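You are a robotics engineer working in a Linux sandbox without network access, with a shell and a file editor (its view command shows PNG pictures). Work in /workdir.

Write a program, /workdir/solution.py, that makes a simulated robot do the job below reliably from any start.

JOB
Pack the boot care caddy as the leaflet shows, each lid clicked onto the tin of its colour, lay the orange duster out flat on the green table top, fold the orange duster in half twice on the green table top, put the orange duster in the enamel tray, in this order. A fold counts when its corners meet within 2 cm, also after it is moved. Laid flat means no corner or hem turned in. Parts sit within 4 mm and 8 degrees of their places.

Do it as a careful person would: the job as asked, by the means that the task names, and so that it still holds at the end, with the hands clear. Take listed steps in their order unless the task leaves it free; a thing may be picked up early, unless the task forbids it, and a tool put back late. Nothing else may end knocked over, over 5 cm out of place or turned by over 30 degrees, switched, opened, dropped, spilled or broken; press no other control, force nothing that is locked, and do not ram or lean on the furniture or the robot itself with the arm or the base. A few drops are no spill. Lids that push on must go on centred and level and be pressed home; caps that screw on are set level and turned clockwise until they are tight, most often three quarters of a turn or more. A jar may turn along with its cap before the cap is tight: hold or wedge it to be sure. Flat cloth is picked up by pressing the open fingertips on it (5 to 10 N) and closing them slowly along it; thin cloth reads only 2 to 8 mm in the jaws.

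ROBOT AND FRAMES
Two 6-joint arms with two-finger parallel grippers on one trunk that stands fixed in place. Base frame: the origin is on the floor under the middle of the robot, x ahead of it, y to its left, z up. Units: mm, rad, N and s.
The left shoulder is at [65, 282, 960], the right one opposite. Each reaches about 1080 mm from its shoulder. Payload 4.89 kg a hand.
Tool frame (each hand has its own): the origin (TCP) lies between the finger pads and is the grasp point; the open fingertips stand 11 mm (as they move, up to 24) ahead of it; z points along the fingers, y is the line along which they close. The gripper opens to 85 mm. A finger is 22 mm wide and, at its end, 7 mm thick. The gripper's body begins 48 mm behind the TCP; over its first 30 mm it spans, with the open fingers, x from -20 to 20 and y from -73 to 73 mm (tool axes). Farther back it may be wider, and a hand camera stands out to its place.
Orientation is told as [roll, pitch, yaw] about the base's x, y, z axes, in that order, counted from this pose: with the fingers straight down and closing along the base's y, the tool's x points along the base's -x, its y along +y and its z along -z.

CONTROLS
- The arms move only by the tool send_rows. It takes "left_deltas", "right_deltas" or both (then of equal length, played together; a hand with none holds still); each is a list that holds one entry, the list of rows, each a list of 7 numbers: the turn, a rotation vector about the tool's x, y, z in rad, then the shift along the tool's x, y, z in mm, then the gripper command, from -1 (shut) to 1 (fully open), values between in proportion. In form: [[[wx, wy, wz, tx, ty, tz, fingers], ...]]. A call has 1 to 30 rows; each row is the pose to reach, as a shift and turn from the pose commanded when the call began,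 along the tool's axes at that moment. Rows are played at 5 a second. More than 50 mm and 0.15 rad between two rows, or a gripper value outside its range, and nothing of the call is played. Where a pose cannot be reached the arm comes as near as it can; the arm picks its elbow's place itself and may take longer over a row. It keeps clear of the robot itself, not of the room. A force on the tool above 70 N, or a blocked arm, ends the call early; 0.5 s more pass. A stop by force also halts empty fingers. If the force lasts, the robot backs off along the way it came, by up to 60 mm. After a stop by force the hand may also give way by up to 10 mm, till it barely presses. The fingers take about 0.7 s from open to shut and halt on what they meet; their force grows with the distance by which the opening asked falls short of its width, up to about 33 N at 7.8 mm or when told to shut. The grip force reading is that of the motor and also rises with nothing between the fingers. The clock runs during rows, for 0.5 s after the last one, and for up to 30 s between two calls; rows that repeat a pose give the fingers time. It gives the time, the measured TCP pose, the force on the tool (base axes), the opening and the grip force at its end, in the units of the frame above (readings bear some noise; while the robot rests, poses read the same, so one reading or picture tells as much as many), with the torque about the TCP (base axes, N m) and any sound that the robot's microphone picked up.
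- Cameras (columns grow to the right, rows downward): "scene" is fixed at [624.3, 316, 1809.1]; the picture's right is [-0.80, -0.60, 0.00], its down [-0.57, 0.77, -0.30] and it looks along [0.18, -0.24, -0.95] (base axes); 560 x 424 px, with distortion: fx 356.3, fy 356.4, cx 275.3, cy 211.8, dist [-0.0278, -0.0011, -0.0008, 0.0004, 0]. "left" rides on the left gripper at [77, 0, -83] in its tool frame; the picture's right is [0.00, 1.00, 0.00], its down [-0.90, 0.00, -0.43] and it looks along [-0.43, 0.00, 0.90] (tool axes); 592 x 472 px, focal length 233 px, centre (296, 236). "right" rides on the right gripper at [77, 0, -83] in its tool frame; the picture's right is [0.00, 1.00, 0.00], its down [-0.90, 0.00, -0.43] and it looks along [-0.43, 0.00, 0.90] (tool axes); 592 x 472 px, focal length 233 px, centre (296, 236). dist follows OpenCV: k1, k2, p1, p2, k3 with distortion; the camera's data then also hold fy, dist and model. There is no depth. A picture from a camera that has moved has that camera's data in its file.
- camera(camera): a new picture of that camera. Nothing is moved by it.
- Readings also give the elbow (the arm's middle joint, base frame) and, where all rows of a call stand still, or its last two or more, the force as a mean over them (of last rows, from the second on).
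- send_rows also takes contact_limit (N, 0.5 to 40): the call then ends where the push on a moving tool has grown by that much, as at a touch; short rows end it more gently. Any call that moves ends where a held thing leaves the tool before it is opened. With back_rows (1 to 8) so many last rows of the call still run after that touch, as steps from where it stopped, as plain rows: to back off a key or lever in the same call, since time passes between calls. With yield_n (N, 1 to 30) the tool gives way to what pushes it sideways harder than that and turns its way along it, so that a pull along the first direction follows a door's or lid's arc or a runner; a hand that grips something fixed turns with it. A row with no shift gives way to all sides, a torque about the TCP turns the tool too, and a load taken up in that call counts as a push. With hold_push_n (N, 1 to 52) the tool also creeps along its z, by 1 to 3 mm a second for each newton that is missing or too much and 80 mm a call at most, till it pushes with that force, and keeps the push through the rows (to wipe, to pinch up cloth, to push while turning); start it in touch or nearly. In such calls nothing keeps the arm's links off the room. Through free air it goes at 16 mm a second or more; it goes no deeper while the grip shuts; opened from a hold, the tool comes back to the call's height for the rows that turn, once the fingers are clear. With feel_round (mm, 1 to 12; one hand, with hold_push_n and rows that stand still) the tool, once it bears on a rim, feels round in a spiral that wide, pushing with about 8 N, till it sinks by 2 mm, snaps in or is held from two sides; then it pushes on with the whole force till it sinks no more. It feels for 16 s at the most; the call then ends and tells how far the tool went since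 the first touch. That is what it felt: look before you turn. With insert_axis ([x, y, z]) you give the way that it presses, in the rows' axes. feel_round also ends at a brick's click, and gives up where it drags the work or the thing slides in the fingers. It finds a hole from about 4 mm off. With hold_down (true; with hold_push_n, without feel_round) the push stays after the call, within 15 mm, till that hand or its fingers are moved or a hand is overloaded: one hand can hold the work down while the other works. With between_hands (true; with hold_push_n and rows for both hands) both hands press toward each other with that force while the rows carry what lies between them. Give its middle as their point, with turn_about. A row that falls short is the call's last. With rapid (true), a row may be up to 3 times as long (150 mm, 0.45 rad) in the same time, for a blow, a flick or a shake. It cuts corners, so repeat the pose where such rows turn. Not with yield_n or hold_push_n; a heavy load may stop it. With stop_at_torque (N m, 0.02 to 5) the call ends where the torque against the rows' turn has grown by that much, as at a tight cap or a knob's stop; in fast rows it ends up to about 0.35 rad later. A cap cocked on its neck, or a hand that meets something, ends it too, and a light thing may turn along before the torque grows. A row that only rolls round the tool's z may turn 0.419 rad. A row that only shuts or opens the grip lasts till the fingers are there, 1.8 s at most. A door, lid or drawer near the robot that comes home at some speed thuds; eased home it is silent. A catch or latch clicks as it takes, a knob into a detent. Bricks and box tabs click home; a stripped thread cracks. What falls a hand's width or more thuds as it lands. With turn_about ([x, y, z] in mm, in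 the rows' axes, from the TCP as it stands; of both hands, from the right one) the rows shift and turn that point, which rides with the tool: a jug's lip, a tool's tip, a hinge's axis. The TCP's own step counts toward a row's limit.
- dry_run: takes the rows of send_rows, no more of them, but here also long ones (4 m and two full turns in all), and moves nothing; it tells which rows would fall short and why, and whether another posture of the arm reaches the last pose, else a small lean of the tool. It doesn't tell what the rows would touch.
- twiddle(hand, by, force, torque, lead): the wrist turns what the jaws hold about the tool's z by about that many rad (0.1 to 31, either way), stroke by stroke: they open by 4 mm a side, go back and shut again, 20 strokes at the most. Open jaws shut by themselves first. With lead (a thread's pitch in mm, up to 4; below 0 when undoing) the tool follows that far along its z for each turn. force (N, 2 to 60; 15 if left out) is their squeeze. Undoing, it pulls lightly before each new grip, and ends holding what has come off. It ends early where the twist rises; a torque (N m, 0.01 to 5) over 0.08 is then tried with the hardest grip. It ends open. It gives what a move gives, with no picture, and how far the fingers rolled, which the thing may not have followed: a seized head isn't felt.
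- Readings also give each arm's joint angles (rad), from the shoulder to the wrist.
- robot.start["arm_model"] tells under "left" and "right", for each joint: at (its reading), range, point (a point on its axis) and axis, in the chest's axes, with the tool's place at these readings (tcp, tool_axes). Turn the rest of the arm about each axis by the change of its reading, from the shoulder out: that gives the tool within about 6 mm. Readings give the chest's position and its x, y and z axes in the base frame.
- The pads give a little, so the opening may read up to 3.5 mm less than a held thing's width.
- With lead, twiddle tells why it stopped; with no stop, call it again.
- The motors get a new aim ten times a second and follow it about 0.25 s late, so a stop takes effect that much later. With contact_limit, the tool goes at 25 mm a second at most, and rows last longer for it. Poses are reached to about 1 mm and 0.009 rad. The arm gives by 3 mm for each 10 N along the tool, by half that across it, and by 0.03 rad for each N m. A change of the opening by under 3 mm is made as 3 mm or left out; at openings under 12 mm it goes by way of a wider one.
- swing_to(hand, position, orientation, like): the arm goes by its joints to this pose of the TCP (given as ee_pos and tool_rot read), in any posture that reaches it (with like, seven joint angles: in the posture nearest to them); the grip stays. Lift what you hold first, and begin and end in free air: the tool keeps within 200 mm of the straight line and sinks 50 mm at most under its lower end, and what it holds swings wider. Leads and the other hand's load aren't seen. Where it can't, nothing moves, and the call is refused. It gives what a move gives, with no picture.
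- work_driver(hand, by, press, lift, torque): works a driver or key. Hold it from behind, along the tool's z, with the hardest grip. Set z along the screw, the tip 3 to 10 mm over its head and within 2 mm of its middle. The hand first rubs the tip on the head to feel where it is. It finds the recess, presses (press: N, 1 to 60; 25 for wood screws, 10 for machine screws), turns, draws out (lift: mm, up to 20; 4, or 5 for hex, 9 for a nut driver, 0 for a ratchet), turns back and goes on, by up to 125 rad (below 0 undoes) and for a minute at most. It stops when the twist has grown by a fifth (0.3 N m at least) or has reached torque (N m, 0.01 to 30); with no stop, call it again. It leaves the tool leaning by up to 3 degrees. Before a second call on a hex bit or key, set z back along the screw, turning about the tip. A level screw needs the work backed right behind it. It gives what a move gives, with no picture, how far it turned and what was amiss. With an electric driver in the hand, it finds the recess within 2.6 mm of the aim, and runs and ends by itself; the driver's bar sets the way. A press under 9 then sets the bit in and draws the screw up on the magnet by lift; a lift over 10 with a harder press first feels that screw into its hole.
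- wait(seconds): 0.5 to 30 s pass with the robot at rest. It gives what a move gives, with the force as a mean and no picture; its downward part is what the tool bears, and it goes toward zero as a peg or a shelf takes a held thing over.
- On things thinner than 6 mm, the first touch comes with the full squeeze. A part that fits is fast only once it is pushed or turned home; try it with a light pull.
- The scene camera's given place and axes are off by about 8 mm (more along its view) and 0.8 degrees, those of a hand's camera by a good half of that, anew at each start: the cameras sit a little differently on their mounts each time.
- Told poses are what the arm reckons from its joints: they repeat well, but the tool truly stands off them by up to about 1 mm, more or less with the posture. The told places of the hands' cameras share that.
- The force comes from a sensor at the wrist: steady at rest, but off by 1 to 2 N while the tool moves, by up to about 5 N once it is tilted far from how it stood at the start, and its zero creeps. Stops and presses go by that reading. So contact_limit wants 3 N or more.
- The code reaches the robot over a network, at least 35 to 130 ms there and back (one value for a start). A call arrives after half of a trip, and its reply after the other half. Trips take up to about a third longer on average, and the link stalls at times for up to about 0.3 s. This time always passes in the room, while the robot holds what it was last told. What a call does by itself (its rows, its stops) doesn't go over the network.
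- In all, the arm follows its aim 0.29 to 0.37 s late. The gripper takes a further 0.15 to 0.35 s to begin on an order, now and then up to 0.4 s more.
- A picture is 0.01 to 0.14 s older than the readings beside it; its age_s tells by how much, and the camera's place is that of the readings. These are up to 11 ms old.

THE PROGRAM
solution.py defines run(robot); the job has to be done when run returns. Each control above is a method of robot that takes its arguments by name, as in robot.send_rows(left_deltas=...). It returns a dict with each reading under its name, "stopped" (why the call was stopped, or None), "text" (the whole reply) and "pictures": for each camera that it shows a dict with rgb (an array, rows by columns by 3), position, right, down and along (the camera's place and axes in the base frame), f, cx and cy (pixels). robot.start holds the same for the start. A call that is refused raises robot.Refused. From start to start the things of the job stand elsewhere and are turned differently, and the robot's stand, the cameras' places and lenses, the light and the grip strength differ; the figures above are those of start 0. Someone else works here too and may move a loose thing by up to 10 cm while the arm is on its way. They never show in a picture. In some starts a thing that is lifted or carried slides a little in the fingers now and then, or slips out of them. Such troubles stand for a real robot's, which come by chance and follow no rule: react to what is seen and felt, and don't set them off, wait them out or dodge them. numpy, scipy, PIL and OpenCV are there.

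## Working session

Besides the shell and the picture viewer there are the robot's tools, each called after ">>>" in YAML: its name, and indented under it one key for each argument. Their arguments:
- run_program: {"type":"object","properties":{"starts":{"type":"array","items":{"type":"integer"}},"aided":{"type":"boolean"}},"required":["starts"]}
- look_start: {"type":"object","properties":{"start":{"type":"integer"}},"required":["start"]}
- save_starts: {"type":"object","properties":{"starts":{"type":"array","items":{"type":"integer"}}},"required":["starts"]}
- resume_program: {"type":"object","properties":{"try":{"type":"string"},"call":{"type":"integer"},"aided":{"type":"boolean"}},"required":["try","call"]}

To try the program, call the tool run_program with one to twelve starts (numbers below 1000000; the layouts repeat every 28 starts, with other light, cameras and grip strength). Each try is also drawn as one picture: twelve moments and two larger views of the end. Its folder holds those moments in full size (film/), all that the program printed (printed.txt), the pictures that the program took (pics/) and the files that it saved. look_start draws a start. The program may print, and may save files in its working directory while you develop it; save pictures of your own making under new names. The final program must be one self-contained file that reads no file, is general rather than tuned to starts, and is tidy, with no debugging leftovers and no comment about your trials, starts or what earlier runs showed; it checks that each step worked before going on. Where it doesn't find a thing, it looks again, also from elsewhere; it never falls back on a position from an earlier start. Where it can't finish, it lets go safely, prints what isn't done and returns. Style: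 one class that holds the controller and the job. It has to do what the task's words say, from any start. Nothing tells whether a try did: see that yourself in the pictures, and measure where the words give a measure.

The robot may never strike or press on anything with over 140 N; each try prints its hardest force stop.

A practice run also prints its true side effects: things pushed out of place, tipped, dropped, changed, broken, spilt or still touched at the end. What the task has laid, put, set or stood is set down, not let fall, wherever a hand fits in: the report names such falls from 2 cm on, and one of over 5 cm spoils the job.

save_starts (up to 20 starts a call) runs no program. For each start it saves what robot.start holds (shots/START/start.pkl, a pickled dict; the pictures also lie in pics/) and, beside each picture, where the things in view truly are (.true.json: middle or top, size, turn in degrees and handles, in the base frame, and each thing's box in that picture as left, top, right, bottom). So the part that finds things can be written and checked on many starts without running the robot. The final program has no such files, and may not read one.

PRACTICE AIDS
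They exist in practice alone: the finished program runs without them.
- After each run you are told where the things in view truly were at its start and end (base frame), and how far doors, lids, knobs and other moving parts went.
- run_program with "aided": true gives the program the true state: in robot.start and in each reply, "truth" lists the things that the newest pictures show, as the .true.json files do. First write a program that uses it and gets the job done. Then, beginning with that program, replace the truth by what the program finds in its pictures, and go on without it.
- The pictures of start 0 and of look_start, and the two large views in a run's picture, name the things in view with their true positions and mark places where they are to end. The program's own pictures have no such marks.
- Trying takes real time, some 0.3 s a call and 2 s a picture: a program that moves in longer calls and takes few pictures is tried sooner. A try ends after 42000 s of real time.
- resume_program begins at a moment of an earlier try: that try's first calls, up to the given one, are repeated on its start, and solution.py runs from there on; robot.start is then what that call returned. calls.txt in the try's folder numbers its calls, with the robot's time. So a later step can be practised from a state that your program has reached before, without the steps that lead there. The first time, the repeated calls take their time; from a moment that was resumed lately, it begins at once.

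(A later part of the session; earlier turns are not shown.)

>>> run_program:
  starts: [196,197,198,200,201,203,205,207,213,215,219,223]
  aided: true

```text
start 196: the program ran to its end; ended at 931 s after 462 calls; force stops 0; side effects: none; picture: runs/044_start196/film.png
truly, at the start (base frame, mm): boot care caddy middle [956.0, 351.0, 753.0], turned -92.0 degrees; black polish tin middle [733.0, 222.0, 757.0], turned 140.0 degrees; red polish tin middle [790.0, 25.0, 757.0], turned -13.0 degrees; green polish tin middle [745.0, 407.0, 757.0], turned 74.0 degrees; black shoe brush middle [941.0, 154.0, 757.0], turned -108.0 degrees; yellow shoe brush middle [823.0, 306.0, 757.0], turned -99.0 degrees; leather oil bottle middle [871.0, 130.0, 777.0], turned -4.0 degrees; black tin lid middle [667.0, 135.0, 746.0], turned -94.0 degrees; red tin lid middle [646.0, 439.0, 746.0], turned 39.0 degrees; green tin lid middle [693.0, 322.0, 746.0], turned -125.0 degrees; orange duster middle [941.0, -319.0, 763.0], its own corners [[997.0, -248.0, 744.0], [1008.0, -305.0, 750.0], [828.0, -340.0, 741.0], [893.0, -220.0, 747.0]], 28% lying open; green table top top [850.0, -210.0, 740.0], turned -90.0 degrees; tray top [726.0, -229.0, 744.0], turned -95.0 degrees; enamel tray middle [726.0, -229.0, 752.0], turned -95.0 degrees
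truly, at the end (base frame, mm): boot care caddy middle [957.0, 351.0, 753.0], turned -92.0 degrees; black polish tin middle [981.0, 443.0, 769.0], turned 144.0 degrees; red polish tin middle [979.0, 374.0, 769.0], turned 15.0 degrees; green polish tin middle [978.0, 307.0, 769.0], turned 66.0 degrees; black shoe brush middle [923.0, 415.0, 769.0], turned -92.0 degrees; yellow shoe brush middle [920.0, 291.0, 769.0], turned -92.0 degrees; leather oil bottle middle [974.0, 247.0, 789.0], turned 12.0 degrees; black tin lid middle [981.0, 443.0, 783.0], turned -55.0 degrees; red tin lid middle [979.0, 374.0, 783.0], turned 67.0 degrees; green tin lid middle [978.0, 307.0, 783.0], turned -85.0 degrees; orange duster middle [747.0, 28.0, 743.0], its own corners [[857.0, 46.0, 741.0], [903.0, 145.0, 741.0], [609.0, 160.0, 742.0], [584.0, -49.0, 742.0]], 74% lying open; green table top top [850.0, -210.0, 740.0], turned -90.0 degrees; tray top [727.0, -229.0, 744.0], turned -95.0 degrees; enamel tray middle [727.0, -229.0, 752.0], turned -95.0 degrees
solution.py:1733: RuntimeWarning: invalid value encountered in arccos
  return f"err {c-t['centre']} yaw {y:.1f} tilt {np.degrees(np.arccos(pose[1][2,2])):.1f}/{t['tilt']} @{t['call']}"
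Trying again: the arms would meet
Trying again: the arms would meet
Trying again: the arms would meet
Trying again: the arms would meet
Trying again: the arms would meet
Trying again: the arms would meet
Trying again: the arms would meet
Trying again: the arms would meet
Trying again: the arms would meet
Trying again: the arms would meet
Trying again: the arms would meet
Trying again: the arms would meet
Trying again: the arms would meet
Trying again: the arms would meet
Trying again: the arms would meet
Trying again: the arms would meet
Trying again: the arms would meet
Trying again: the arms would meet
Trying again: the arms would meet
Trying again: the arms would meet
Trying again: the arms would meet
Trying again: the arms would meet
Trying again: the arms would meet
Trying again: the arms would meet
Trying again: the arms would meet
Trying again: the arms would meet
Trying again: the arms would meet
Trying again: the arms would meet
Not done: lay the duster flat, fold it once, fold it again, put it in the tray

start 197: the program ran to its end; ended at 522 s after 272 calls; force stops 0; side effects: none; picture: runs/044_start197/film.png
truly, at the start (base frame, mm): boot care caddy middle [957.0, 293.0, 753.0], turned -122.0 degrees; black polish tin middle [697.0, 294.0, 757.0], turned -1.0 degrees; red polish tin middle [669.0, 92.0, 757.0], turned -62.0 degrees; green polish tin middle [748.0, 166.0, 757.0], turned -89.0 degrees; black shoe brush middle [810.0, 232.0, 757.0], turned -88.0 degrees; yellow shoe brush middle [769.0, 386.0, 757.0], turned -92.0 degrees; leather oil bottle middle [864.0, 10.0, 777.0], turned 19.0 degrees; black tin lid middle [677.0, 193.0, 746.0], turned -95.0 degrees; red tin lid middle [643.0, 383.0, 746.0], turned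 -79.0 degrees; green tin lid middle [763.0, -64.0, 746.0], turned -130.0 degrees; orange duster middle [938.0, -393.0, 763.0], its own corners [[994.0, -317.0, 747.0], [1004.0, -378.0, 753.0], [832.0, -404.0, 741.0], [897.0, -298.0, 745.0]], 27% lying open; green table top top [850.0, -260.0, 740.0], turned -90.0 degrees; tray top [727.0, -347.0, 744.0], turned -91.0 degrees; enamel tray middle [727.0, -347.0, 752.0], turned -91.0 degrees
truly, at the end (base frame, mm): boot care caddy middle [957.0, 293.0, 753.0], turned -122.0 degrees; black polish tin middle [1025.0, 359.0, 769.0], turned 9.0 degrees; red polish tin middle [987.0, 302.0, 769.0], turned -52.0 degrees; green polish tin middle [954.0, 244.0, 769.0], turned -79.0 degrees; black shoe brush middle [960.0, 364.0, 769.0], turned 58.0 degrees; yellow shoe brush middle [895.0, 260.0, 769.0], turned -122.0 degrees; leather oil bottle middle [921.0, 194.0, 789.0], turned 77.0 degrees; black tin lid middle [1025.0, 359.0, 783.0], turned -72.0 degrees; red tin lid middle [987.0, 302.0, 783.0], turned -81.0 degrees; green tin lid middle [954.0, 244.0, 783.0], turned -91.0 degrees; orange duster middle [815.0, -17.0, 752.0], its own corners [[879.0, 23.0, 760.0], [777.0, 44.0, 741.0], [744.0, 21.0, 746.0], [779.0, -143.0, 741.0]], 25% lying open; green table top top [850.0, -260.0, 740.0], turned -90.0 degrees; tray top [727.0, -347.0, 744.0], turned -91.0 degrees; enamel tray middle [727.0, -347.0, 752.0], turned -91.0 degrees
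Trying again: the arms would meet
Trying again: the arms would meet
Trying again: the arms would meet
Trying again: the arms would meet
Trying again: the arms would meet
Trying again: the arms would meet
Trying again: the arms would meet
Trying again: the arms would meet
Trying again: the arms would meet
Trying again: the arms would meet
Trying again: the arms would meet
Trying again: the arms would meet
Trying again: the arms would meet
Trying again: the arms would meet
Trying again: the arms would meet
Trying again: the arms would meet
Trying again: the arms would meet
Trying again: the arms would meet
Trying again: the arms would meet
Trying again: the arms would meet
Trying again: the arms would meet
Trying again: the arms would meet
Trying again: the arms would meet
Trying again: the arms would meet
Trying again: the arms would meet
Trying again: the arms would meet
Trying again: the arms would meet
Trying again: the arms would meet
Not done: lay the duster flat, fold it once, fold it again, put it in the tray

start 198: the program ran to its end; ended at 393 s after 278 calls; force stops 0; side effects: none; picture: runs/044_start198/film.png
truly, at the start (base frame, mm): boot care caddy middle [942.0, 282.0, 753.0], turned 109.0 degrees; black polish tin middle [738.0, 312.0, 757.0], turned -85.0 degrees; red polish tin middle [792.0, 214.0, 757.0], turned -20.0 degrees; green polish tin middle [744.0, 393.0, 757.0], turned -94.0 degrees; black shoe brush middle [768.0, 32.0, 757.0], turned -99.0 degrees; yellow shoe brush middle [803.0, 355.0, 757.0], turned -93.0 degrees; leather oil bottle middle [677.0, 49.0, 777.0], turned -119.0 degrees; black tin lid middle [662.0, 130.0, 746.0], turned -9.0 degrees; red tin lid middle [644.0, 373.0, 746.0],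 turned -20.0 degrees; green tin lid middle [671.0, 235.0, 746.0], turned -93.0 degrees; orange duster middle [952.0, -349.0, 764.0], its own corners [[1026.0, -280.0, 747.0], [1032.0, -348.0, 744.0], [849.0, -342.0, 741.0], [935.0, -259.0, 747.0]], 28% lying open; green table top top [850.0, -260.0, 740.0], turned -90.0 degrees; tray top [740.0, -289.0, 744.0], turned -97.0 degrees; enamel tray middle [740.0, -289.0, 752.0], turned -97.0 degrees
truly, at the end (base frame, mm): boot care caddy middle [944.0, 282.0, 753.0], turned 109.0 degrees; black polish tin middle [953.0, 187.0, 769.0], turned -94.0 degrees; red polish tin middle [931.0, 252.0, 769.0], turned -19.0 degrees; green polish tin middle [908.0, 316.0, 769.0], turned -104.0 degrees; black shoe brush middle [997.0, 235.0, 769.0], turned -71.0 degrees; yellow shoe brush middle [957.0, 350.0, 769.0], turned 109.0 degrees; leather oil bottle middle [889.0, 373.0, 789.0], turned -142.0 degrees; black tin lid middle [953.0, 187.0, 783.0], turned 4.0 degrees; red tin lid middle [931.0, 252.0, 783.0], turned -51.0 degrees; green tin lid middle [908.0, 316.0, 783.0], turned -120.0 degrees; orange duster middle [952.0, -349.0, 764.0], its own corners [[1026.0, -280.0, 747.0], [1032.0, -348.0, 744.0], [849.0, -342.0, 741.0], [935.0, -259.0, 747.0]], 28% lying open; green table top top [850.0, -260.0, 740.0], turned -90.0 degrees; tray top [740.0, -289.0, 744.0], turned -97.0 degrees; enamel tray middle [740.0, -289.0, 752.0], turned -97.0 degrees
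Trying again: row 1 steps farther than a row can; nothing moved
Trying again: row 1 steps farther than a row can; nothing moved
Trying again: row 1 steps farther than a row can; nothing moved
Trying again: row 1 steps farther than a row can; nothing moved
Trying again: row 1 steps farther than a row can; nothing moved
Trying again: row 1 steps farther than a row can; nothing moved
Trying again: row 1 steps farther than a row can; nothing moved
Trying again: row 1 steps farther than a row can; nothing moved
Trying again: row 1 steps farther than a row can; nothing moved
Trying again: row 1 steps farther than a row can; nothing moved
Trying again: row 1 steps farther than a row can; nothing moved
Trying again: row 1 steps farther than a row can; nothing moved
Trying again: row 1 steps farther than a row can; nothing moved
Trying again: row 1 steps farther than a row can; nothing moved
Trying again: row 1 steps farther than a row can; nothing moved
Trying again: row 1 steps farther than a row can; nothing moved
Trying again: row 1 steps farther than a row can; nothing moved
Trying again: row 1 steps farther than a row can; nothing moved
Trying again: row 1 steps farther than a row can; nothing moved
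Trying again: row 1 steps farther than a row can; nothing moved
Trying again: row 1 steps farther than a row can; nothing moved
Trying again: row 1 steps farther than a row can; nothing moved
Trying again: row 1 steps farther than a row can; nothing moved
Trying again: row 1 steps farther than a row can; nothing moved
Trying again: row 1 steps farther than a row can; nothing moved
Trying again: row 1 steps farther than a row can; nothing moved
Trying again: row 1 steps farther than a row can; nothing moved
Trying again: row 1 steps farther than a row can; nothing moved
Trying again: row 1 steps farther than a row can; nothing moved
Trying again: row 1 steps farther than a row can; nothing moved
Not done: lay the duster flat, fold it once, fold it again, put it in the tray

start 200: the program ran to its end; ended at 1022 s after 497 calls; force stops 0; side effects: none; picture: runs/044_start200/film.png
truly, at the start (base frame, mm): boot care caddy middle [916.0, 132.0, 753.0], turned 87.0 degrees; black polish tin middle [765.0, 334.0, 757.0], turned -173.0 degrees; red polish tin middle [763.0, 241.0, 757.0], turned -83.0 degrees; green polish tin middle [778.0, 158.0, 757.0], turned -137.0 degrees; black shoe brush middle [741.0, -23.0, 757.0], turned 156.0 degrees; yellow shoe brush middle [901.0, 368.0, 757.0], turned 121.0 degrees; leather oil bottle middle [699.0, 120.0, 777.0], turned -58.0 degrees; black tin lid middle [628.0, 166.0, 746.0], turned 111.0 degrees; red tin lid middle [666.0, 394.0, 746.0], turned 121.0 degrees; green tin lid middle [635.0, 295.0, 746.0], turned 96.0 degrees; orange duster middle [950.0, -398.0, 762.0], its own corners [[1001.0, -332.0, 754.0], [1018.0, -386.0, 747.0], [838.0, -395.0, 741.0], [915.0, -293.0, 744.0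]], 27% lying open; green table top top [850.0, -260.0, 740.0], turned -90.0 degrees; tray top [723.0, -375.0, 744.0], turned -84.0 degrees; enamel tray middle [723.0, -375.0, 752.0], turned -84.0 degrees
truly, at the end (base frame, mm): boot care caddy middle [962.0, 135.0, 753.0], turned 90.0 degrees; black polish tin middle [940.0, 44.0, 769.0], turned 169.0 degrees; red polish tin middle [941.0, 111.0, 769.0], turned -90.0 degrees; green polish tin middle [939.0, 179.0, 769.0], turned -130.0 degrees; black shoe brush middle [995.0, 72.0, 769.0], turned 90.0 degrees; yellow shoe brush middle [996.0, 197.0, 769.0], turned -89.0 degrees; leather oil bottle middle [939.0, 238.0, 789.0], turned -109.0 degrees; black tin lid middle [940.0, 44.0, 783.0], turned 92.0 degrees; red tin lid middle [941.0, 111.0, 783.0], turned 66.0 degrees; green tin lid middle [939.0, 179.0, 783.0], turned 57.0 degrees; orange duster middle [661.0, -7.0, 749.0], its own corners [[710.0, -4.0, 755.0], [601.0, -120.0, 745.0], [799.0, -30.0, 745.0], [649.0, 114.0, 761.0]], 47% lying open; green table top top [850.0, -260.0, 740.0], turned -90.0 degrees; tray top [723.0, -375.0, 744.0], turned -84.0 degrees; enamel tray middle [723.0, -375.0, 752.0], turned -84.0 degrees
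Trying again: the arms would meet
Trying again: the hands cannot get at the duster
Trying again: the duster is not in the fingers
Traceback (most recent call last):
  File "solution.py", line 1804, in run
    else: j.run()
          ~~~~~^^
  File "solution.py", line 1694, in run
    done = 1 + self.finish_duster()
               ~~~~~~~~~~~~~~~~~~^^
  File "solution.py", line 1678, in finish_duster
    self.dbg_round(done)  #DBG
    ~~~~~~~~~~~~~~^^^^^^
  File "solution.py", line 1779, in dbg_round
    if self.robot.t>BUDGET and done==0: raise SystemError('budget')
                                        ^^^^^^^^^^^^^^^^^^^^^^^^^^^
SystemError: budget

start 201: the program ran to its end; ended at 1027 s after 473 calls; force stops 0; side effects: none; picture: runs/044_start201/film.png
truly, at the start (base frame, mm): boot care caddy middle [938.0, 215.0, 753.0], turned 73.0 degrees; black polish tin middle [745.0, 290.0, 757.0], turned -97.0 degrees; red polish tin middle [728.0, -14.0, 757.0], turned 120.0 degrees; green polish tin middle [732.0, 379.0, 757.0], turned 156.0 degrees; black shoe brush middle [768.0, 139.0, 757.0], turned -50.0 degrees; yellow shoe brush middle [800.0, 382.0, 757.0], turned -90.0 degrees; leather oil bottle middle [851.0, 23.0, 777.0], turned 72.0 degrees; black tin lid middle [658.0, 172.0, 746.0], turned 114.0 degrees; red tin lid middle [638.0, 391.0, 746.0], turned -63.0 degrees; green tin lid middle [643.0, 258.0, 746.0], turned -88.0 degrees; orange duster middle [931.0, -335.0, 761.0], its own corners [[1000.0, -268.0, 744.0], [1018.0, -326.0, 747.0], [843.0, -330.0, 741.0], [859.0, -252.0, 742.0]], 26% lying open; green table top top [850.0, -260.0, 740.0], turned -90.0 degrees; tray top [730.0, -256.0, 744.0], turned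 -106.0 degrees; enamel tray middle [730.0, -256.0, 752.0], turned -106.0 degrees
truly, at the end (base frame, mm): boot care caddy middle [985.0, 221.0, 753.0], turned 89.0 degrees; black polish tin middle [961.0, 129.0, 769.0], turned -93.0 degrees; red polish tin middle [962.0, 197.0, 769.0], turned 149.0 degrees; green polish tin middle [964.0, 265.0, 769.0], turned 161.0 degrees; black shoe brush middle [1017.0, 156.0, 769.0], turned 89.0 degrees; yellow shoe brush middle [1020.0, 283.0, 769.0], turned -90.0 degrees; leather oil bottle middle [964.0, 324.0, 789.0], turned 161.0 degrees; black tin lid middle [961.0, 129.0, 783.0], turned 130.0 degrees; red tin lid middle [962.0, 197.0, 783.0], turned -34.0 degrees; green tin lid middle [964.0, 265.0, 783.0], turned -48.0 degrees; orange duster middle [717.0, 15.0, 745.0], its own corners [[613.0, 169.0, 741.0], [818.0, 134.0, 743.0], [839.0, -128.0, 741.0], [607.0, -91.0, 741.0]], 80% lying open; green table top top [850.0, -260.0, 740.0], turned -90.0 degrees; tray top [730.0, -257.0, 744.0], turned -106.0 degrees; enamel tray middle [730.0, -257.0, 752.0], turned -106.0 degrees
Trying again: the hands cannot get at the duster
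Trying again: the duster is not in the fingers
Traceback (most recent call last):
  File "solution.py", line 1804, in run
    else: j.run()
          ~~~~~^^
  File "solution.py", line 1694, in run
    done = 1 + self.finish_duster()
               ~~~~~~~~~~~~~~~~~~^^
  File "solution.py", line 1678, in finish_duster
    self.dbg_round(done)  #DBG
    ~~~~~~~~~~~~~~^^^^^^
  File "solution.py", line 1779, in dbg_round
    if self.robot.t>BUDGET and done==0: raise SystemError('budget')
                                        ^^^^^^^^^^^^^^^^^^^^^^^^^^^
SystemError: budget

start 203: the program ran to its end; ended at 487 s after 258 calls; force stops 0; side effects: none; picture: runs/044_start203/film.png
truly, at the start (base frame, mm): boot care caddy middle [920.0, 197.0, 753.0], turned -87.0 degrees; black polish tin middle [727.0, 201.0, 757.0], turned -132.0 degrees; red polish tin middle [748.0, 375.0, 757.0], turned -93.0 degrees; green polish tin middle [731.0, -2.0, 757.0], turned -80.0 degrees; black shoe brush middle [862.0, -13.0, 757.0], turned 97.0 degrees; yellow shoe brush middle [823.0, 370.0, 757.0], turned -90.0 degrees; leather oil bottle middle [808.0, 238.0, 777.0], turned -107.0 degrees; black tin lid middle [721.0, 111.0, 746.0], turned -117.0 degrees; red tin lid middle [656.0, 418.0, 746.0], turned 38.0 degrees; green tin lid middle [696.0, 303.0, 746.0], turned -93.0 degrees; orange duster middle [951.0, -336.0, 763.0], its own corners [[1000.0, -258.0, 744.0], [1024.0, -321.0, 750.0], [863.0, -336.0, 741.0], [894.0, -251.0, 745.0]], 23% lying open; green table top top [850.0, -260.0, 740.0], turned -90.0 degrees; tray top [746.0, -376.0, 744.0], turned -81.0 degrees; enamel tray middle [746.0, -376.0, 752.0], turned -81.0 degrees;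 rusty toothed disc middle [880.0, -590.0, 746.0], turned -90.0 degrees; roller wing nut middle [790.0, -725.0, 883.0], turned -90.0 degrees
truly, at the end (base frame, mm): boot care caddy middle [966.0, 194.0, 753.0], turned -90.0 degrees; black polish tin middle [987.0, 286.0, 769.0], turned -126.0 degrees; red polish tin middle [987.0, 219.0, 769.0], turned -110.0 degrees; green polish tin middle [987.0, 151.0, 769.0], turned -62.0 degrees; black shoe brush middle [931.0, 255.0, 769.0], turned 90.0 degrees; yellow shoe brush middle [930.0, 131.0, 769.0], turned 90.0 degrees; leather oil bottle middle [987.0, 91.0, 789.0], turned -162.0 degrees; black tin lid middle [987.0, 286.0, 783.0], turned -110.0 degrees; red tin lid middle [987.0, 219.0, 783.0], turned -16.0 degrees; green tin lid middle [987.0, 151.0, 783.0], turned -134.0 degrees; orange duster middle [709.0, 6.0, 745.0], its own corners [[842.0, 70.0, 756.0], [636.0, 126.0, 743.0], [597.0, -119.0, 741.0], [833.0, -100.0, 741.0]], 72% lying open; green table top top [850.0, -260.0, 740.0], turned -90.0 degrees; tray top [746.0, -376.0, 744.0], turned -81.0 degrees; enamel tray middle [746.0, -376.0, 752.0], turned -81.0 degrees
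Trying again: the arms would meet
Trying again: the arms would meet
Trying again: the arms would meet
Trying again: the arms would meet
Trying again: the arms would meet
Trying again: the arms would meet
Trying again: the arms would meet
Trying again: the arms would meet
Trying again: the arms would meet
Trying again: the arms would meet
Trying again: the arms would meet
Trying again: the arms would meet
Trying again: the arms would meet
Trying again: the arms would meet
Trying again: the arms would meet
Trying again: the arms would meet
Trying again: the arms would meet
Trying again: the arms would meet
Trying again: the arms would meet
Trying again: the arms would meet
Trying again: the arms would meet
Trying again: the arms would meet
Trying again: the arms would meet
Trying again: the arms would meet
Trying again: the arms would meet
Trying again: the arms would meet
Trying again: the arms would meet
Trying again: the arms would meet
Trying again: the arms would meet
Not done: lay the duster flat, fold it once, fold it again, put it in the tray

start 205: the program ran to its end; ended at 518 s after 261 calls; force stops 0; side effects: none; picture: runs/044_start205/film.png
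truly, at the start (base frame, mm): boot care caddy middle [966.0, 296.0, 753.0], turned -71.0 degrees; black polish tin middle [720.0, 298.0, 757.0], turned -60.0 degrees; red polish tin middle [745.0, 210.0, 757.0], turned -71.0 degrees; green polish tin middle [687.0, 50.0, 757.0], turned 33.0 degrees; black shoe brush middle [826.0, 170.0, 757.0], turned -74.0 degrees; yellow shoe brush middle [798.0, 374.0, 757.0], turned -176.0 degrees; leather oil bottle middle [880.0, -17.0, 777.0], turned -180.0 degrees; black tin lid middle [659.0, 206.0, 746.0], turned -90.0 degrees; red tin lid middle [652.0, 397.0, 746.0], turned -96.0 degrees; green tin lid middle [628.0, 301.0, 746.0], turned 80.0 degrees; orange duster middle [943.0, -376.0, 764.0], its own corners [[1001.0, -310.0, 744.0], [1025.0, -358.0, 745.0], [859.0, -373.0, 759.0], [884.0, -282.0, 746.0]], 28% lying open; green table top top [850.0, -260.0, 740.0], turned -90.0 degrees; tray top [737.0, -313.0, 744.0], turned -79.0 degrees; enamel tray middle [737.0, -313.0, 752.0], turned -79.0 degrees; roller wing nut middle [790.0, -725.0, 883.0], turned -90.0 degrees; end collar middle [790.0, -725.0, 866.0], turned -90.0 degrees
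truly, at the end (base frame, mm): boot care caddy middle [967.0, 296.0, 753.0], turned -70.0 degrees; red polish tin middle [980.0, 326.0, 769.0], turned -58.0 degrees; green polish tin middle [1003.0, 263.0, 769.0], turned 46.0 degrees; black shoe brush middle [914.0, 341.0, 769.0], turned -71.0 degrees; yellow shoe brush middle [954.0, 225.0, 769.0], turned 110.0 degrees; leather oil bottle middle [1023.0, 207.0, 789.0], turned 170.0 degrees; black tin lid middle [956.0, 390.0, 783.0], turned -89.0 degrees; red tin lid middle [980.0, 326.0, 783.0], turned -130.0 degrees; green tin lid middle [1003.0, 263.0, 783.0], turned 69.0 degrees; orange duster middle [689.0, -22.0, 748.0], its own corners [[764.0, -102.0, 744.0], [671.0, -124.0, 768.0], [618.0, 106.0, 741.0], [846.0, 28.0, 744.0]], 52% lying open; green table top top [850.0, -260.0, 740.0], turned -90.0 degrees; tray top [737.0, -313.0, 744.0], turned -79.0 degrees; enamel tray middle [737.0, -313.0, 752.0], turned -79.0 degrees
solution.py:1733: RuntimeWarning: invalid value encountered in arccos
  return f"err {c-t['centre']} yaw {y:.1f} tilt {np.degrees(np.arccos(pose[1][2,2])):.1f}/{t['tilt']} @{t['call']}"
Trying again: the arms would meet
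Trying again: the arms would meet
Trying again: the arms would meet
Trying again: the arms would meet
Trying again: the arms would meet
Trying again: the arms would meet
Trying again: the arms would meet
Trying again: the arms would meet
Trying again: the arms would meet
Trying again: the arms would meet
Trying again: the arms would meet
Trying again: the arms would meet
Trying again: the arms would meet
Trying again: the arms would meet
Trying again: the arms would meet
Trying again: the arms would meet
Trying again: the arms would meet
Trying again: the arms would meet
Trying again: the arms would meet
Trying again: the arms would meet
Trying again: the arms would meet
Trying again: the arms would meet
Trying again: the arms would meet
Trying again: the arms would meet
Trying again: the arms would meet
Trying again: the arms would meet
Trying again: the arms would meet
Trying again: the arms would meet
Not done: lay the duster flat, fold it once, fold it again, put it in the tray

start 207: the program ran to its end; ended at 1341 s after 973 calls; force stops 0; side effects: none; picture: runs/044_start207/film.png
truly, at the start (base frame, mm): boot care caddy middle [917.0, 186.0, 753.0], turned -92.0 degrees; black polish tin middle [770.0, -9.0, 757.0], turned -104.0 degrees; red polish tin middle [668.0, 138.0, 757.0], turned -89.0 degrees; green polish tin middle [753.0, 159.0, 757.0], turned -52.0 degrees; black shoe brush middle [785.0, 323.0, 757.0], turned 172.0 degrees; yellow shoe brush middle [803.0, 402.0, 757.0], turned -33.0 degrees; leather oil bottle middle [649.0, -71.0, 777.0], turned -125.0 degrees; black tin lid middle [649.0, 217.0, 746.0], turned -9.0 degrees; red tin lid middle [648.0, 374.0, 746.0], turned -104.0 degrees; green tin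 lid middle [659.0, 293.0, 746.0], turned -90.0 degrees; orange duster middle [939.0, -324.0, 765.0], its own corners [[1007.0, -254.0, 744.0], [1018.0, -316.0, 749.0], [845.0, -329.0, 741.0], [915.0, -247.0, 748.0]], 25% lying open; green table top top [850.0, -260.0, 740.0], turned -90.0 degrees; tray top [739.0, -307.0, 744.0], turned -99.0 degrees; enamel tray middle [739.0, -307.0, 752.0], turned -99.0 degrees
truly, at the end (base frame, mm): boot care caddy middle [918.0, 186.0, 753.0], turned -92.0 degrees; black polish tin middle [944.0, 277.0, 769.0], turned -73.0 degrees; red polish tin middle [940.0, 209.0, 769.0], turned -85.0 degrees; green polish tin middle [939.0, 141.0, 769.0], turned -48.0 degrees; black shoe brush middle [885.0, 247.0, 769.0], turned 88.0 degrees; yellow shoe brush middle [880.0, 123.0, 769.0], turned -92.0 degrees; leather oil bottle middle [936.0, 82.0, 789.0], turned -168.0 degrees; black tin lid middle [944.0, 277.0, 783.0], turned -42.0 degrees; red tin lid middle [940.0, 209.0, 783.0], turned -124.0 degrees; green tin lid middle [939.0, 141.0, 783.0], turned -135.0 degrees; orange duster middle [939.0, -324.0, 765.0], its own corners [[1007.0, -254.0, 744.0], [1018.0, -316.0, 749.0], [845.0, -329.0, 741.0], [915.0, -247.0, 748.0]], 25% lying open; green table top top [850.0, -260.0, 740.0], turned -90.0 degrees; tray top [739.0, -307.0, 744.0], turned -99.0 degrees; enamel tray middle [739.0, -307.0, 752.0], turned -99.0 degrees
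Trying again: the tray is not to be seen
Trying again: the tray is not to be seen
Trying again: the tray is not to be seen
Trying again: the tray is not to be seen
Trying again: the tray is not to be seen
Trying again: the tray is not to be seen
Trying again: the tray is not to be seen
Trying again: the tray is not to be seen
Trying again: the tray is not to be seen
Trying again: the tray is not to be seen
Trying again: the tray is not to be seen
Trying again: the tray is not to be seen
Trying again: the tray is not to be seen
Trying again: the tray is not to be seen
Trying again: the tray is not to be seen
Trying again: the tray is not to be seen
Trying again: the tray is not to be seen
Trying again: the tray is not to be seen
Trying again: the tray is not to be seen
Trying again: the tray is not to be seen
Trying again: the tray is not to be seen
Trying again: the tray is not to be seen
Trying again: the tray is not to be seen
Trying again: the tray is not to be seen
Trying again: the tray is not to be seen
Trying again: the tray is not to be seen
Trying again: the tray is not to be seen
Trying again: the tray is not to be seen
Trying again: the tray is not to be seen
Trying again: the tray is not to be seen
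Not done: lay the duster flat, fold it once, fold it again, put it in the tray

start 213: the program ran to its end; ended at 1354 s after 842 calls; force stops 0; side effects: none; picture: runs/044_start213/film.png
truly, at the start (base frame, mm): boot care caddy middle [926.0, 202.0, 753.0], turned -94.0 degrees; black polish tin middle [808.0, 147.0, 757.0], turned -93.0 degrees; red polish tin middle [759.0, -19.0, 757.0], turned -28.0 degrees; green polish tin middle [740.0, 234.0, 757.0], turned -105.0 degrees; black shoe brush middle [645.0, 2.0, 757.0], turned -79.0 degrees; yellow shoe brush middle [806.0, 279.0, 757.0], turned -87.0 degrees; leather oil bottle middle [943.0, -21.0, 777.0], turned -86.0 degrees; black tin lid middle [709.0, 108.0, 746.0], turned 164.0 degrees; red tin lid middle [658.0, 298.0, 746.0], turned -92.0 degrees; green tin lid middle [657.0, 209.0, 746.0], turned -84.0 degrees; orange duster middle [961.0, -448.0, 762.0], its own corners [[1008.0, -376.0, 756.0], [1029.0, -415.0, 749.0], [854.0, -442.0, 741.0], [925.0, -343.0, 744.0]], 27% lying open; green table top top [850.0, -360.0, 740.0], turned -90.0 degrees; tray top [754.0, -312.0, 744.0], turned -93.0 degrees; enamel tray middle [754.0, -312.0, 752.0], turned -93.0 degrees
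truly, at the end (base frame, mm): boot care caddy middle [926.0, 202.0, 753.0], turned -94.0 degrees; black polish tin middle [954.0, 293.0, 769.0], turned -79.0 degrees; black shoe brush middle [895.0, 266.0, 769.0], turned 86.0 degrees; yellow shoe brush middle [886.0, 143.0, 769.0], turned -94.0 degrees; leather oil bottle middle [941.0, 98.0, 789.0], turned -144.0 degrees; black tin lid middle [954.0, 293.0, 783.0], turned -179.0 degrees; red tin lid middle [948.0, 224.0, 783.0], turned -138.0 degrees; green tin lid middle [945.0, 158.0, 783.0], turned -118.0 degrees; orange duster middle [961.0, -448.0, 762.0], its own corners [[1008.0, -376.0, 756.0], [1029.0, -415.0, 749.0], [854.0, -442.0, 741.0], [925.0, -343.0, 744.0]], 27% lying open; green table top top [850.0, -360.0, 740.0], turned -90.0 degrees; tray top [754.0, -312.0, 744.0], turned -93.0 degrees; enamel tray middle [754.0, -312.0, 752.0], turned -93.0 degrees
solution.py:1733: RuntimeWarning: invalid value encountered in arccos
  return f"err {c-t['centre']} yaw {y:.1f} tilt {np.degrees(np.arccos(pose[1][2,2])):.1f}/{t['tilt']} @{t['call']}"
Trying again: the tray is not to be seen
Trying again: the tray is not to be seen
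Trying again: the tray is not to be seen
Trying again: the tray is not to be seen
Trying again: the tray is not to be seen
Trying again: the tray is not to be seen
Trying again: the tray is not to be seen
Trying again: the tray is not to be seen
Trying again: the tray is not to be seen
Trying again: the tray is not to be seen
Trying again: the tray is not to be seen
Trying again: the tray is not to be seen
Trying again: the tray is not to be seen
Trying again: the tray is not to be seen
Trying again: the tray is not to be seen
Trying again: the tray is not to be seen
Trying again: the tray is not to be seen
Trying again: the tray is not to be seen
Trying again: the tray is not to be seen
Trying again: the tray is not to be seen
Trying again: the tray is not to be seen
Trying again: the tray is not to be seen
Trying again: the tray is not to be seen
Trying again: the tray is not to be seen
Trying again: the tray is not to be seen
Trying again: the tray is not to be seen
Trying again: the tray is not to be seen
Trying again: the tray is not to be seen
Trying again: the tray is not to be seen
Trying again: the tray is not to be seen
Not done: lay the duster flat, fold it once, fold it again, put it in the tray

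start 215: the program ran to its end; ended at 1039 s after 560 calls; force stops 0; side effects: bc cloth on the floor; mr scrap was pushed out of place; picture: runs/044_start215/film.png
truly, at the start (base frame, mm): boot care caddy middle [969.0, 362.0, 753.0], turned -78.0 degrees; black polish tin middle [765.0, 204.0, 757.0], turned 37.0 degrees; red polish tin middle [852.0, 43.0, 757.0], turned 48.0 degrees; green polish tin middle [707.0, 409.0, 757.0], turned -85.0 degrees; black shoe brush middle [854.0, 159.0, 757.0], turned 109.0 degrees; yellow shoe brush middle [792.0, 389.0, 757.0], turned -77.0 degrees; leather oil bottle middle [657.0, 175.0, 777.0], turned -33.0 degrees; black tin lid middle [668.0, 246.0, 746.0], turned -90.0 degrees; red tin lid middle [620.0, 460.0, 746.0], turned -179.0 degrees; green tin lid middle [622.0, 342.0, 746.0], turned -139.0 degrees; orange duster middle [943.0, -335.0, 762.0], its own corners [[1015.0, -256.0, 749.0], [1008.0, -320.0, 757.0], [835.0, -334.0, 741.0], [924.0, -246.0, 745.0]], 27% lying open; green table top top [850.0, -210.0, 740.0], turned -90.0 degrees; tray top [715.0, -183.0, 744.0], turned -97.0 degrees; enamel tray middle [715.0, -183.0, 752.0], turned -97.0 degrees
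truly, at the end (base frame, mm): boot care caddy middle [969.0, 362.0, 753.0], turned -78.0 degrees; black polish tin middle [973.0, 457.0, 769.0], turned 54.0 degrees; red polish tin middle [985.0, 390.0, 769.0], turned 65.0 degrees; green polish tin middle [1000.0, 324.0, 769.0], turned -93.0 degrees; black shoe brush middle [923.0, 414.0, 769.0], turned 102.0 degrees; yellow shoe brush middle [948.0, 293.0, 769.0], turned -78.0 degrees; leather oil bottle middle [1011.0, 265.0, 789.0], turned -15.0 degrees; black tin lid middle [973.0, 457.0, 783.0], turned -36.0 degrees; red tin lid middle [985.0, 390.0, 783.0], turned 139.0 degrees; green tin lid middle [1000.0, 324.0, 783.0], turned -169.0 degrees; orange duster middle [585.0, 361.0, 15.0], its own corners [[513.0, 321.0, 38.0], [504.0, 334.0, 1.0], [646.0, 492.0, 4.0], [643.0, 385.0, 4.0]], 24% lying open; green table top top [850.0, -210.0, 740.0], turned -90.0 degrees; tray top [715.0, -183.0, 744.0], turned -97.0 degrees; scrap tray middle [1012.0, 35.0, 752.0], turned -92.0 degrees; enamel tray middle [715.0, -183.0, 752.0], turned -97.0 degrees; leaflet middle [1169.0, 233.0, 873.0], turned -90.0 degrees
Trying again: the tray is not to be seen
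Trying again: the tray is not to be seen
Trying again: the tray is not to be seen
Trying again: the tray is not to be seen
Trying again: the tray is not to be seen
Trying again: the tray is not to be seen
Trying again: the duster's crease was not caught
Trying again: the duster's crease was not caught
Trying again: the duster is not in the fingers
Trying again: the arms would meet
Trying again: the arms would meet
Trying again: the hands cannot get at the duster
Trying again: the duster is not in the fingers
Traceback (most recent call last):
  File "solution.py", line 1804, in run
    else: j.run()
          ~~~~~^^
  File "solution.py", line 1694, in run
    done = 1 + self.finish_duster()
               ~~~~~~~~~~~~~~~~~~^^
  File "solution.py", line 1678, in finish_duster
    self.dbg_round(done)  #DBG
    ~~~~~~~~~~~~~~^^^^^^
  File "solution.py", line 1779, in dbg_round
    if self.robot.t>BUDGET and done==0: raise SystemError('budget')
                                        ^^^^^^^^^^^^^^^^^^^^^^^^^^^
SystemError: budget

start 219: the program ran to its end; ended at 460 s after 232 calls; force stops 0; side effects: none; picture: runs/044_start219/film.png
truly, at the start (base frame, mm): boot care caddy middle [935.0, 182.0, 753.0], turned -89.0 degrees; black polish tin middle [737.0, 289.0, 757.0], turned -96.0 degrees; red polish tin middle [816.0, 249.0, 757.0], turned -29.0 degrees; green polish tin middle [740.0, 385.0, 757.0], turned -99.0 degrees; black shoe brush middle [750.0, 151.0, 757.0], turned -168.0 degrees; yellow shoe brush middle [807.0, 371.0, 757.0], turned -88.0 degrees; leather oil bottle middle [791.0, -40.0, 777.0], turned 62.0 degrees; black tin lid middle [771.0, 51.0, 746.0], turned 163.0 degrees; red tin lid middle [640.0,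 385.0, 746.0], turned 4.0 degrees; green tin lid middle [649.0, 237.0, 746.0], turned -77.0 degrees; orange duster middle [938.0, -355.0, 764.0], its own corners [[1019.0, -285.0, 755.0], [1014.0, -360.0, 744.0], [832.0, -346.0, 741.0], [908.0, -253.0, 744.0]], 28% lying open; green table top top [850.0, -260.0, 740.0], turned -90.0 degrees; tray top [727.0, -310.0, 744.0], turned -95.0 degrees; enamel tray middle [727.0, -310.0, 752.0], turned -95.0 degrees; rusty toothed disc middle [880.0, -590.0, 746.0], turned -90.0 degrees; toothed disc middle [790.0, -725.0, 854.0], turned -90.0 degrees
truly, at the end (base frame, mm): boot care caddy middle [982.0, 181.0, 753.0], turned -90.0 degrees; black polish tin middle [1005.0, 273.0, 769.0], turned -76.0 degrees; red polish tin middle [1004.0, 204.0, 769.0], turned -36.0 degrees; green polish tin middle [1004.0, 137.0, 769.0], turned -118.0 degrees; black shoe brush middle [947.0, 243.0, 769.0], turned 89.0 degrees; yellow shoe brush middle [946.0, 118.0, 769.0], turned 89.0 degrees; leather oil bottle middle [1002.0, 78.0, 789.0], turned 79.0 degrees; black tin lid middle [1005.0, 273.0, 783.0], turned 169.0 degrees; red tin lid middle [1004.0, 204.0, 783.0], turned -50.0 degrees; green tin lid middle [1004.0, 137.0, 783.0], turned -120.0 degrees; orange duster middle [701.0, 14.0, 751.0], its own corners [[608.0, -126.0, 741.0], [641.0, 135.0, 743.0], [729.0, 38.0, 741.0], [827.0, -70.0, 742.0]], 47% lying open; green table top top [850.0, -260.0, 740.0], turned -90.0 degrees; tray top [727.0, -310.0, 744.0], turned -95.0 degrees; enamel tray middle [727.0, -310.0, 752.0], turned -95.0 degrees
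solution.py:1733: RuntimeWarning: invalid value encountered in arccos
  return f"err {c-t['centre']} yaw {y:.1f} tilt {np.degrees(np.arccos(pose[1][2,2])):.1f}/{t['tilt']} @{t['call']}"
Trying again: the arms would meet
Trying again: the arms would meet
Trying again: the arms would meet
Trying again: the arms would meet
Trying again: the arms would meet
Trying again: the arms would meet
Trying again: the arms would meet
Trying again: the arms would meet
Trying again: the arms would meet
Trying again: the arms would meet
Trying again: the arms would meet
Trying again: the arms would meet
Trying again: the arms would meet
Trying again: the arms would meet
Trying again: the arms would meet
Trying again: the arms would meet
Trying again: the arms would meet
Trying again: the arms would meet
Trying again: the arms would meet
Trying again: the arms would meet
Trying again: the arms would meet
Trying again: the arms would meet
Trying again: the arms would meet
Trying again: the arms would meet
Trying again: the arms would meet
Trying again: the arms would meet
Trying again: the arms would meet
Trying again: the arms would meet
Trying again: the arms would meet
Not done: lay the duster flat, fold it once, fold it again, put it in the tray

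start 223: the program ran to its end; ended at 1407 s after 985 calls; force stops 0; side effects: none; picture: runs/044_start223/film.png
truly, at the start (base frame, mm): boot care caddy middle [917.0, 233.0, 753.0], turned -90.0 degrees; black polish tin middle [768.0, -29.0, 757.0], turned 169.0 degrees; red polish tin middle [740.0, 207.0, 757.0], turned -159.0 degrees; green polish tin middle [735.0, 313.0, 757.0], turned 91.0 degrees; black shoe brush middle [773.0, 71.0, 757.0], turned -56.0 degrees; yellow shoe brush middle [820.0, 317.0, 757.0], turned -83.0 degrees; leather oil bottle middle [1016.0, 191.0, 777.0], turned 70.0 degrees; black tin lid middle [683.0, 118.0, 746.0], turned -80.0 degrees; red tin lid middle [654.0, 345.0, 746.0], turned -91.0 degrees; green tin lid middle [662.0, 243.0, 746.0], turned -94.0 degrees; orange duster middle [942.0, -393.0, 763.0], its own corners [[1008.0, -317.0, 750.0], [1019.0, -372.0, 747.0], [852.0, -397.0, 741.0], [883.0, -293.0, 744.0]], 29% lying open; green table top top [850.0, -310.0, 740.0], turned -90.0 degrees; tray top [725.0, -390.0, 744.0], turned -91.0 degrees; enamel tray middle [725.0, -390.0, 752.0], turned -91.0 degrees
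truly, at the end (base frame, mm): boot care caddy middle [918.0, 233.0, 753.0], turned -90.0 degrees; black polish tin middle [940.0, 325.0, 769.0], turned -162.0 degrees; red polish tin middle [940.0, 257.0, 769.0], turned -152.0 degrees; green polish tin middle [939.0, 189.0, 769.0], turned 85.0 degrees; black shoe brush middle [883.0, 293.0, 769.0], turned 90.0 degrees; yellow shoe brush middle [883.0, 170.0, 769.0], turned -90.0 degrees; leather oil bottle middle [939.0, 129.0, 789.0], turned -8.0 degrees; black tin lid middle [940.0, 325.0, 783.0], turned -62.0 degrees; red tin lid middle [940.0, 257.0, 783.0], turned -133.0 degrees; green tin lid middle [939.0, 189.0, 783.0], turned -136.0 degrees; orange duster middle [942.0, -393.0, 763.0], its own corners [[1008.0, -317.0, 750.0], [1019.0, -372.0, 747.0], [852.0, -397.0, 741.0], [883.0, -293.0, 744.0]], 29% lying open; green table top top [850.0, -310.0, 740.0], turned -90.0 degrees; tray top [725.0, -390.0, 744.0], turned -91.0 degrees; enamel tray middle [725.0, -390.0, 752.0], turned -91.0 degrees
Trying again: the tray is not to be seen
Trying again: the tray is not to be seen
Trying again: the tray is not to be seen
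Trying again: the tray is not to be seen
Trying again: the tray is not to be seen
Trying again: the tray is not to be seen
Trying again: the tray is not to be seen
Trying again: the tray is not to be seen
Trying again: the tray is not to be seen
Trying again: the tray is not to be seen
Trying again: the tray is not to be seen
Trying again: the tray is not to be seen
Trying again: the tray is not to be seen
Trying again: the tray is not to be seen
Trying again: the tray is not to be seen
Trying again: the tray is not to be seen
Trying again: the tray is not to be seen
Trying again: the tray is not to be seen
Trying again: the tray is not to be seen
Trying again: the tray is not to be seen
Trying again: the tray is not to be seen
Trying again: the tray is not to be seen
Trying again: the tray is not to be seen
Trying again: the tray is not to be seen
Trying again: the tray is not to be seen
Trying again: the tray is not to be seen
Trying again: the tray is not to be seen
Trying again: the tray is not to be seen
Trying again: the tray is not to be seen
Trying again: the tray is not to be seen
Not done: lay the duster flat, fold it once, fold it again, put it in the tray
```

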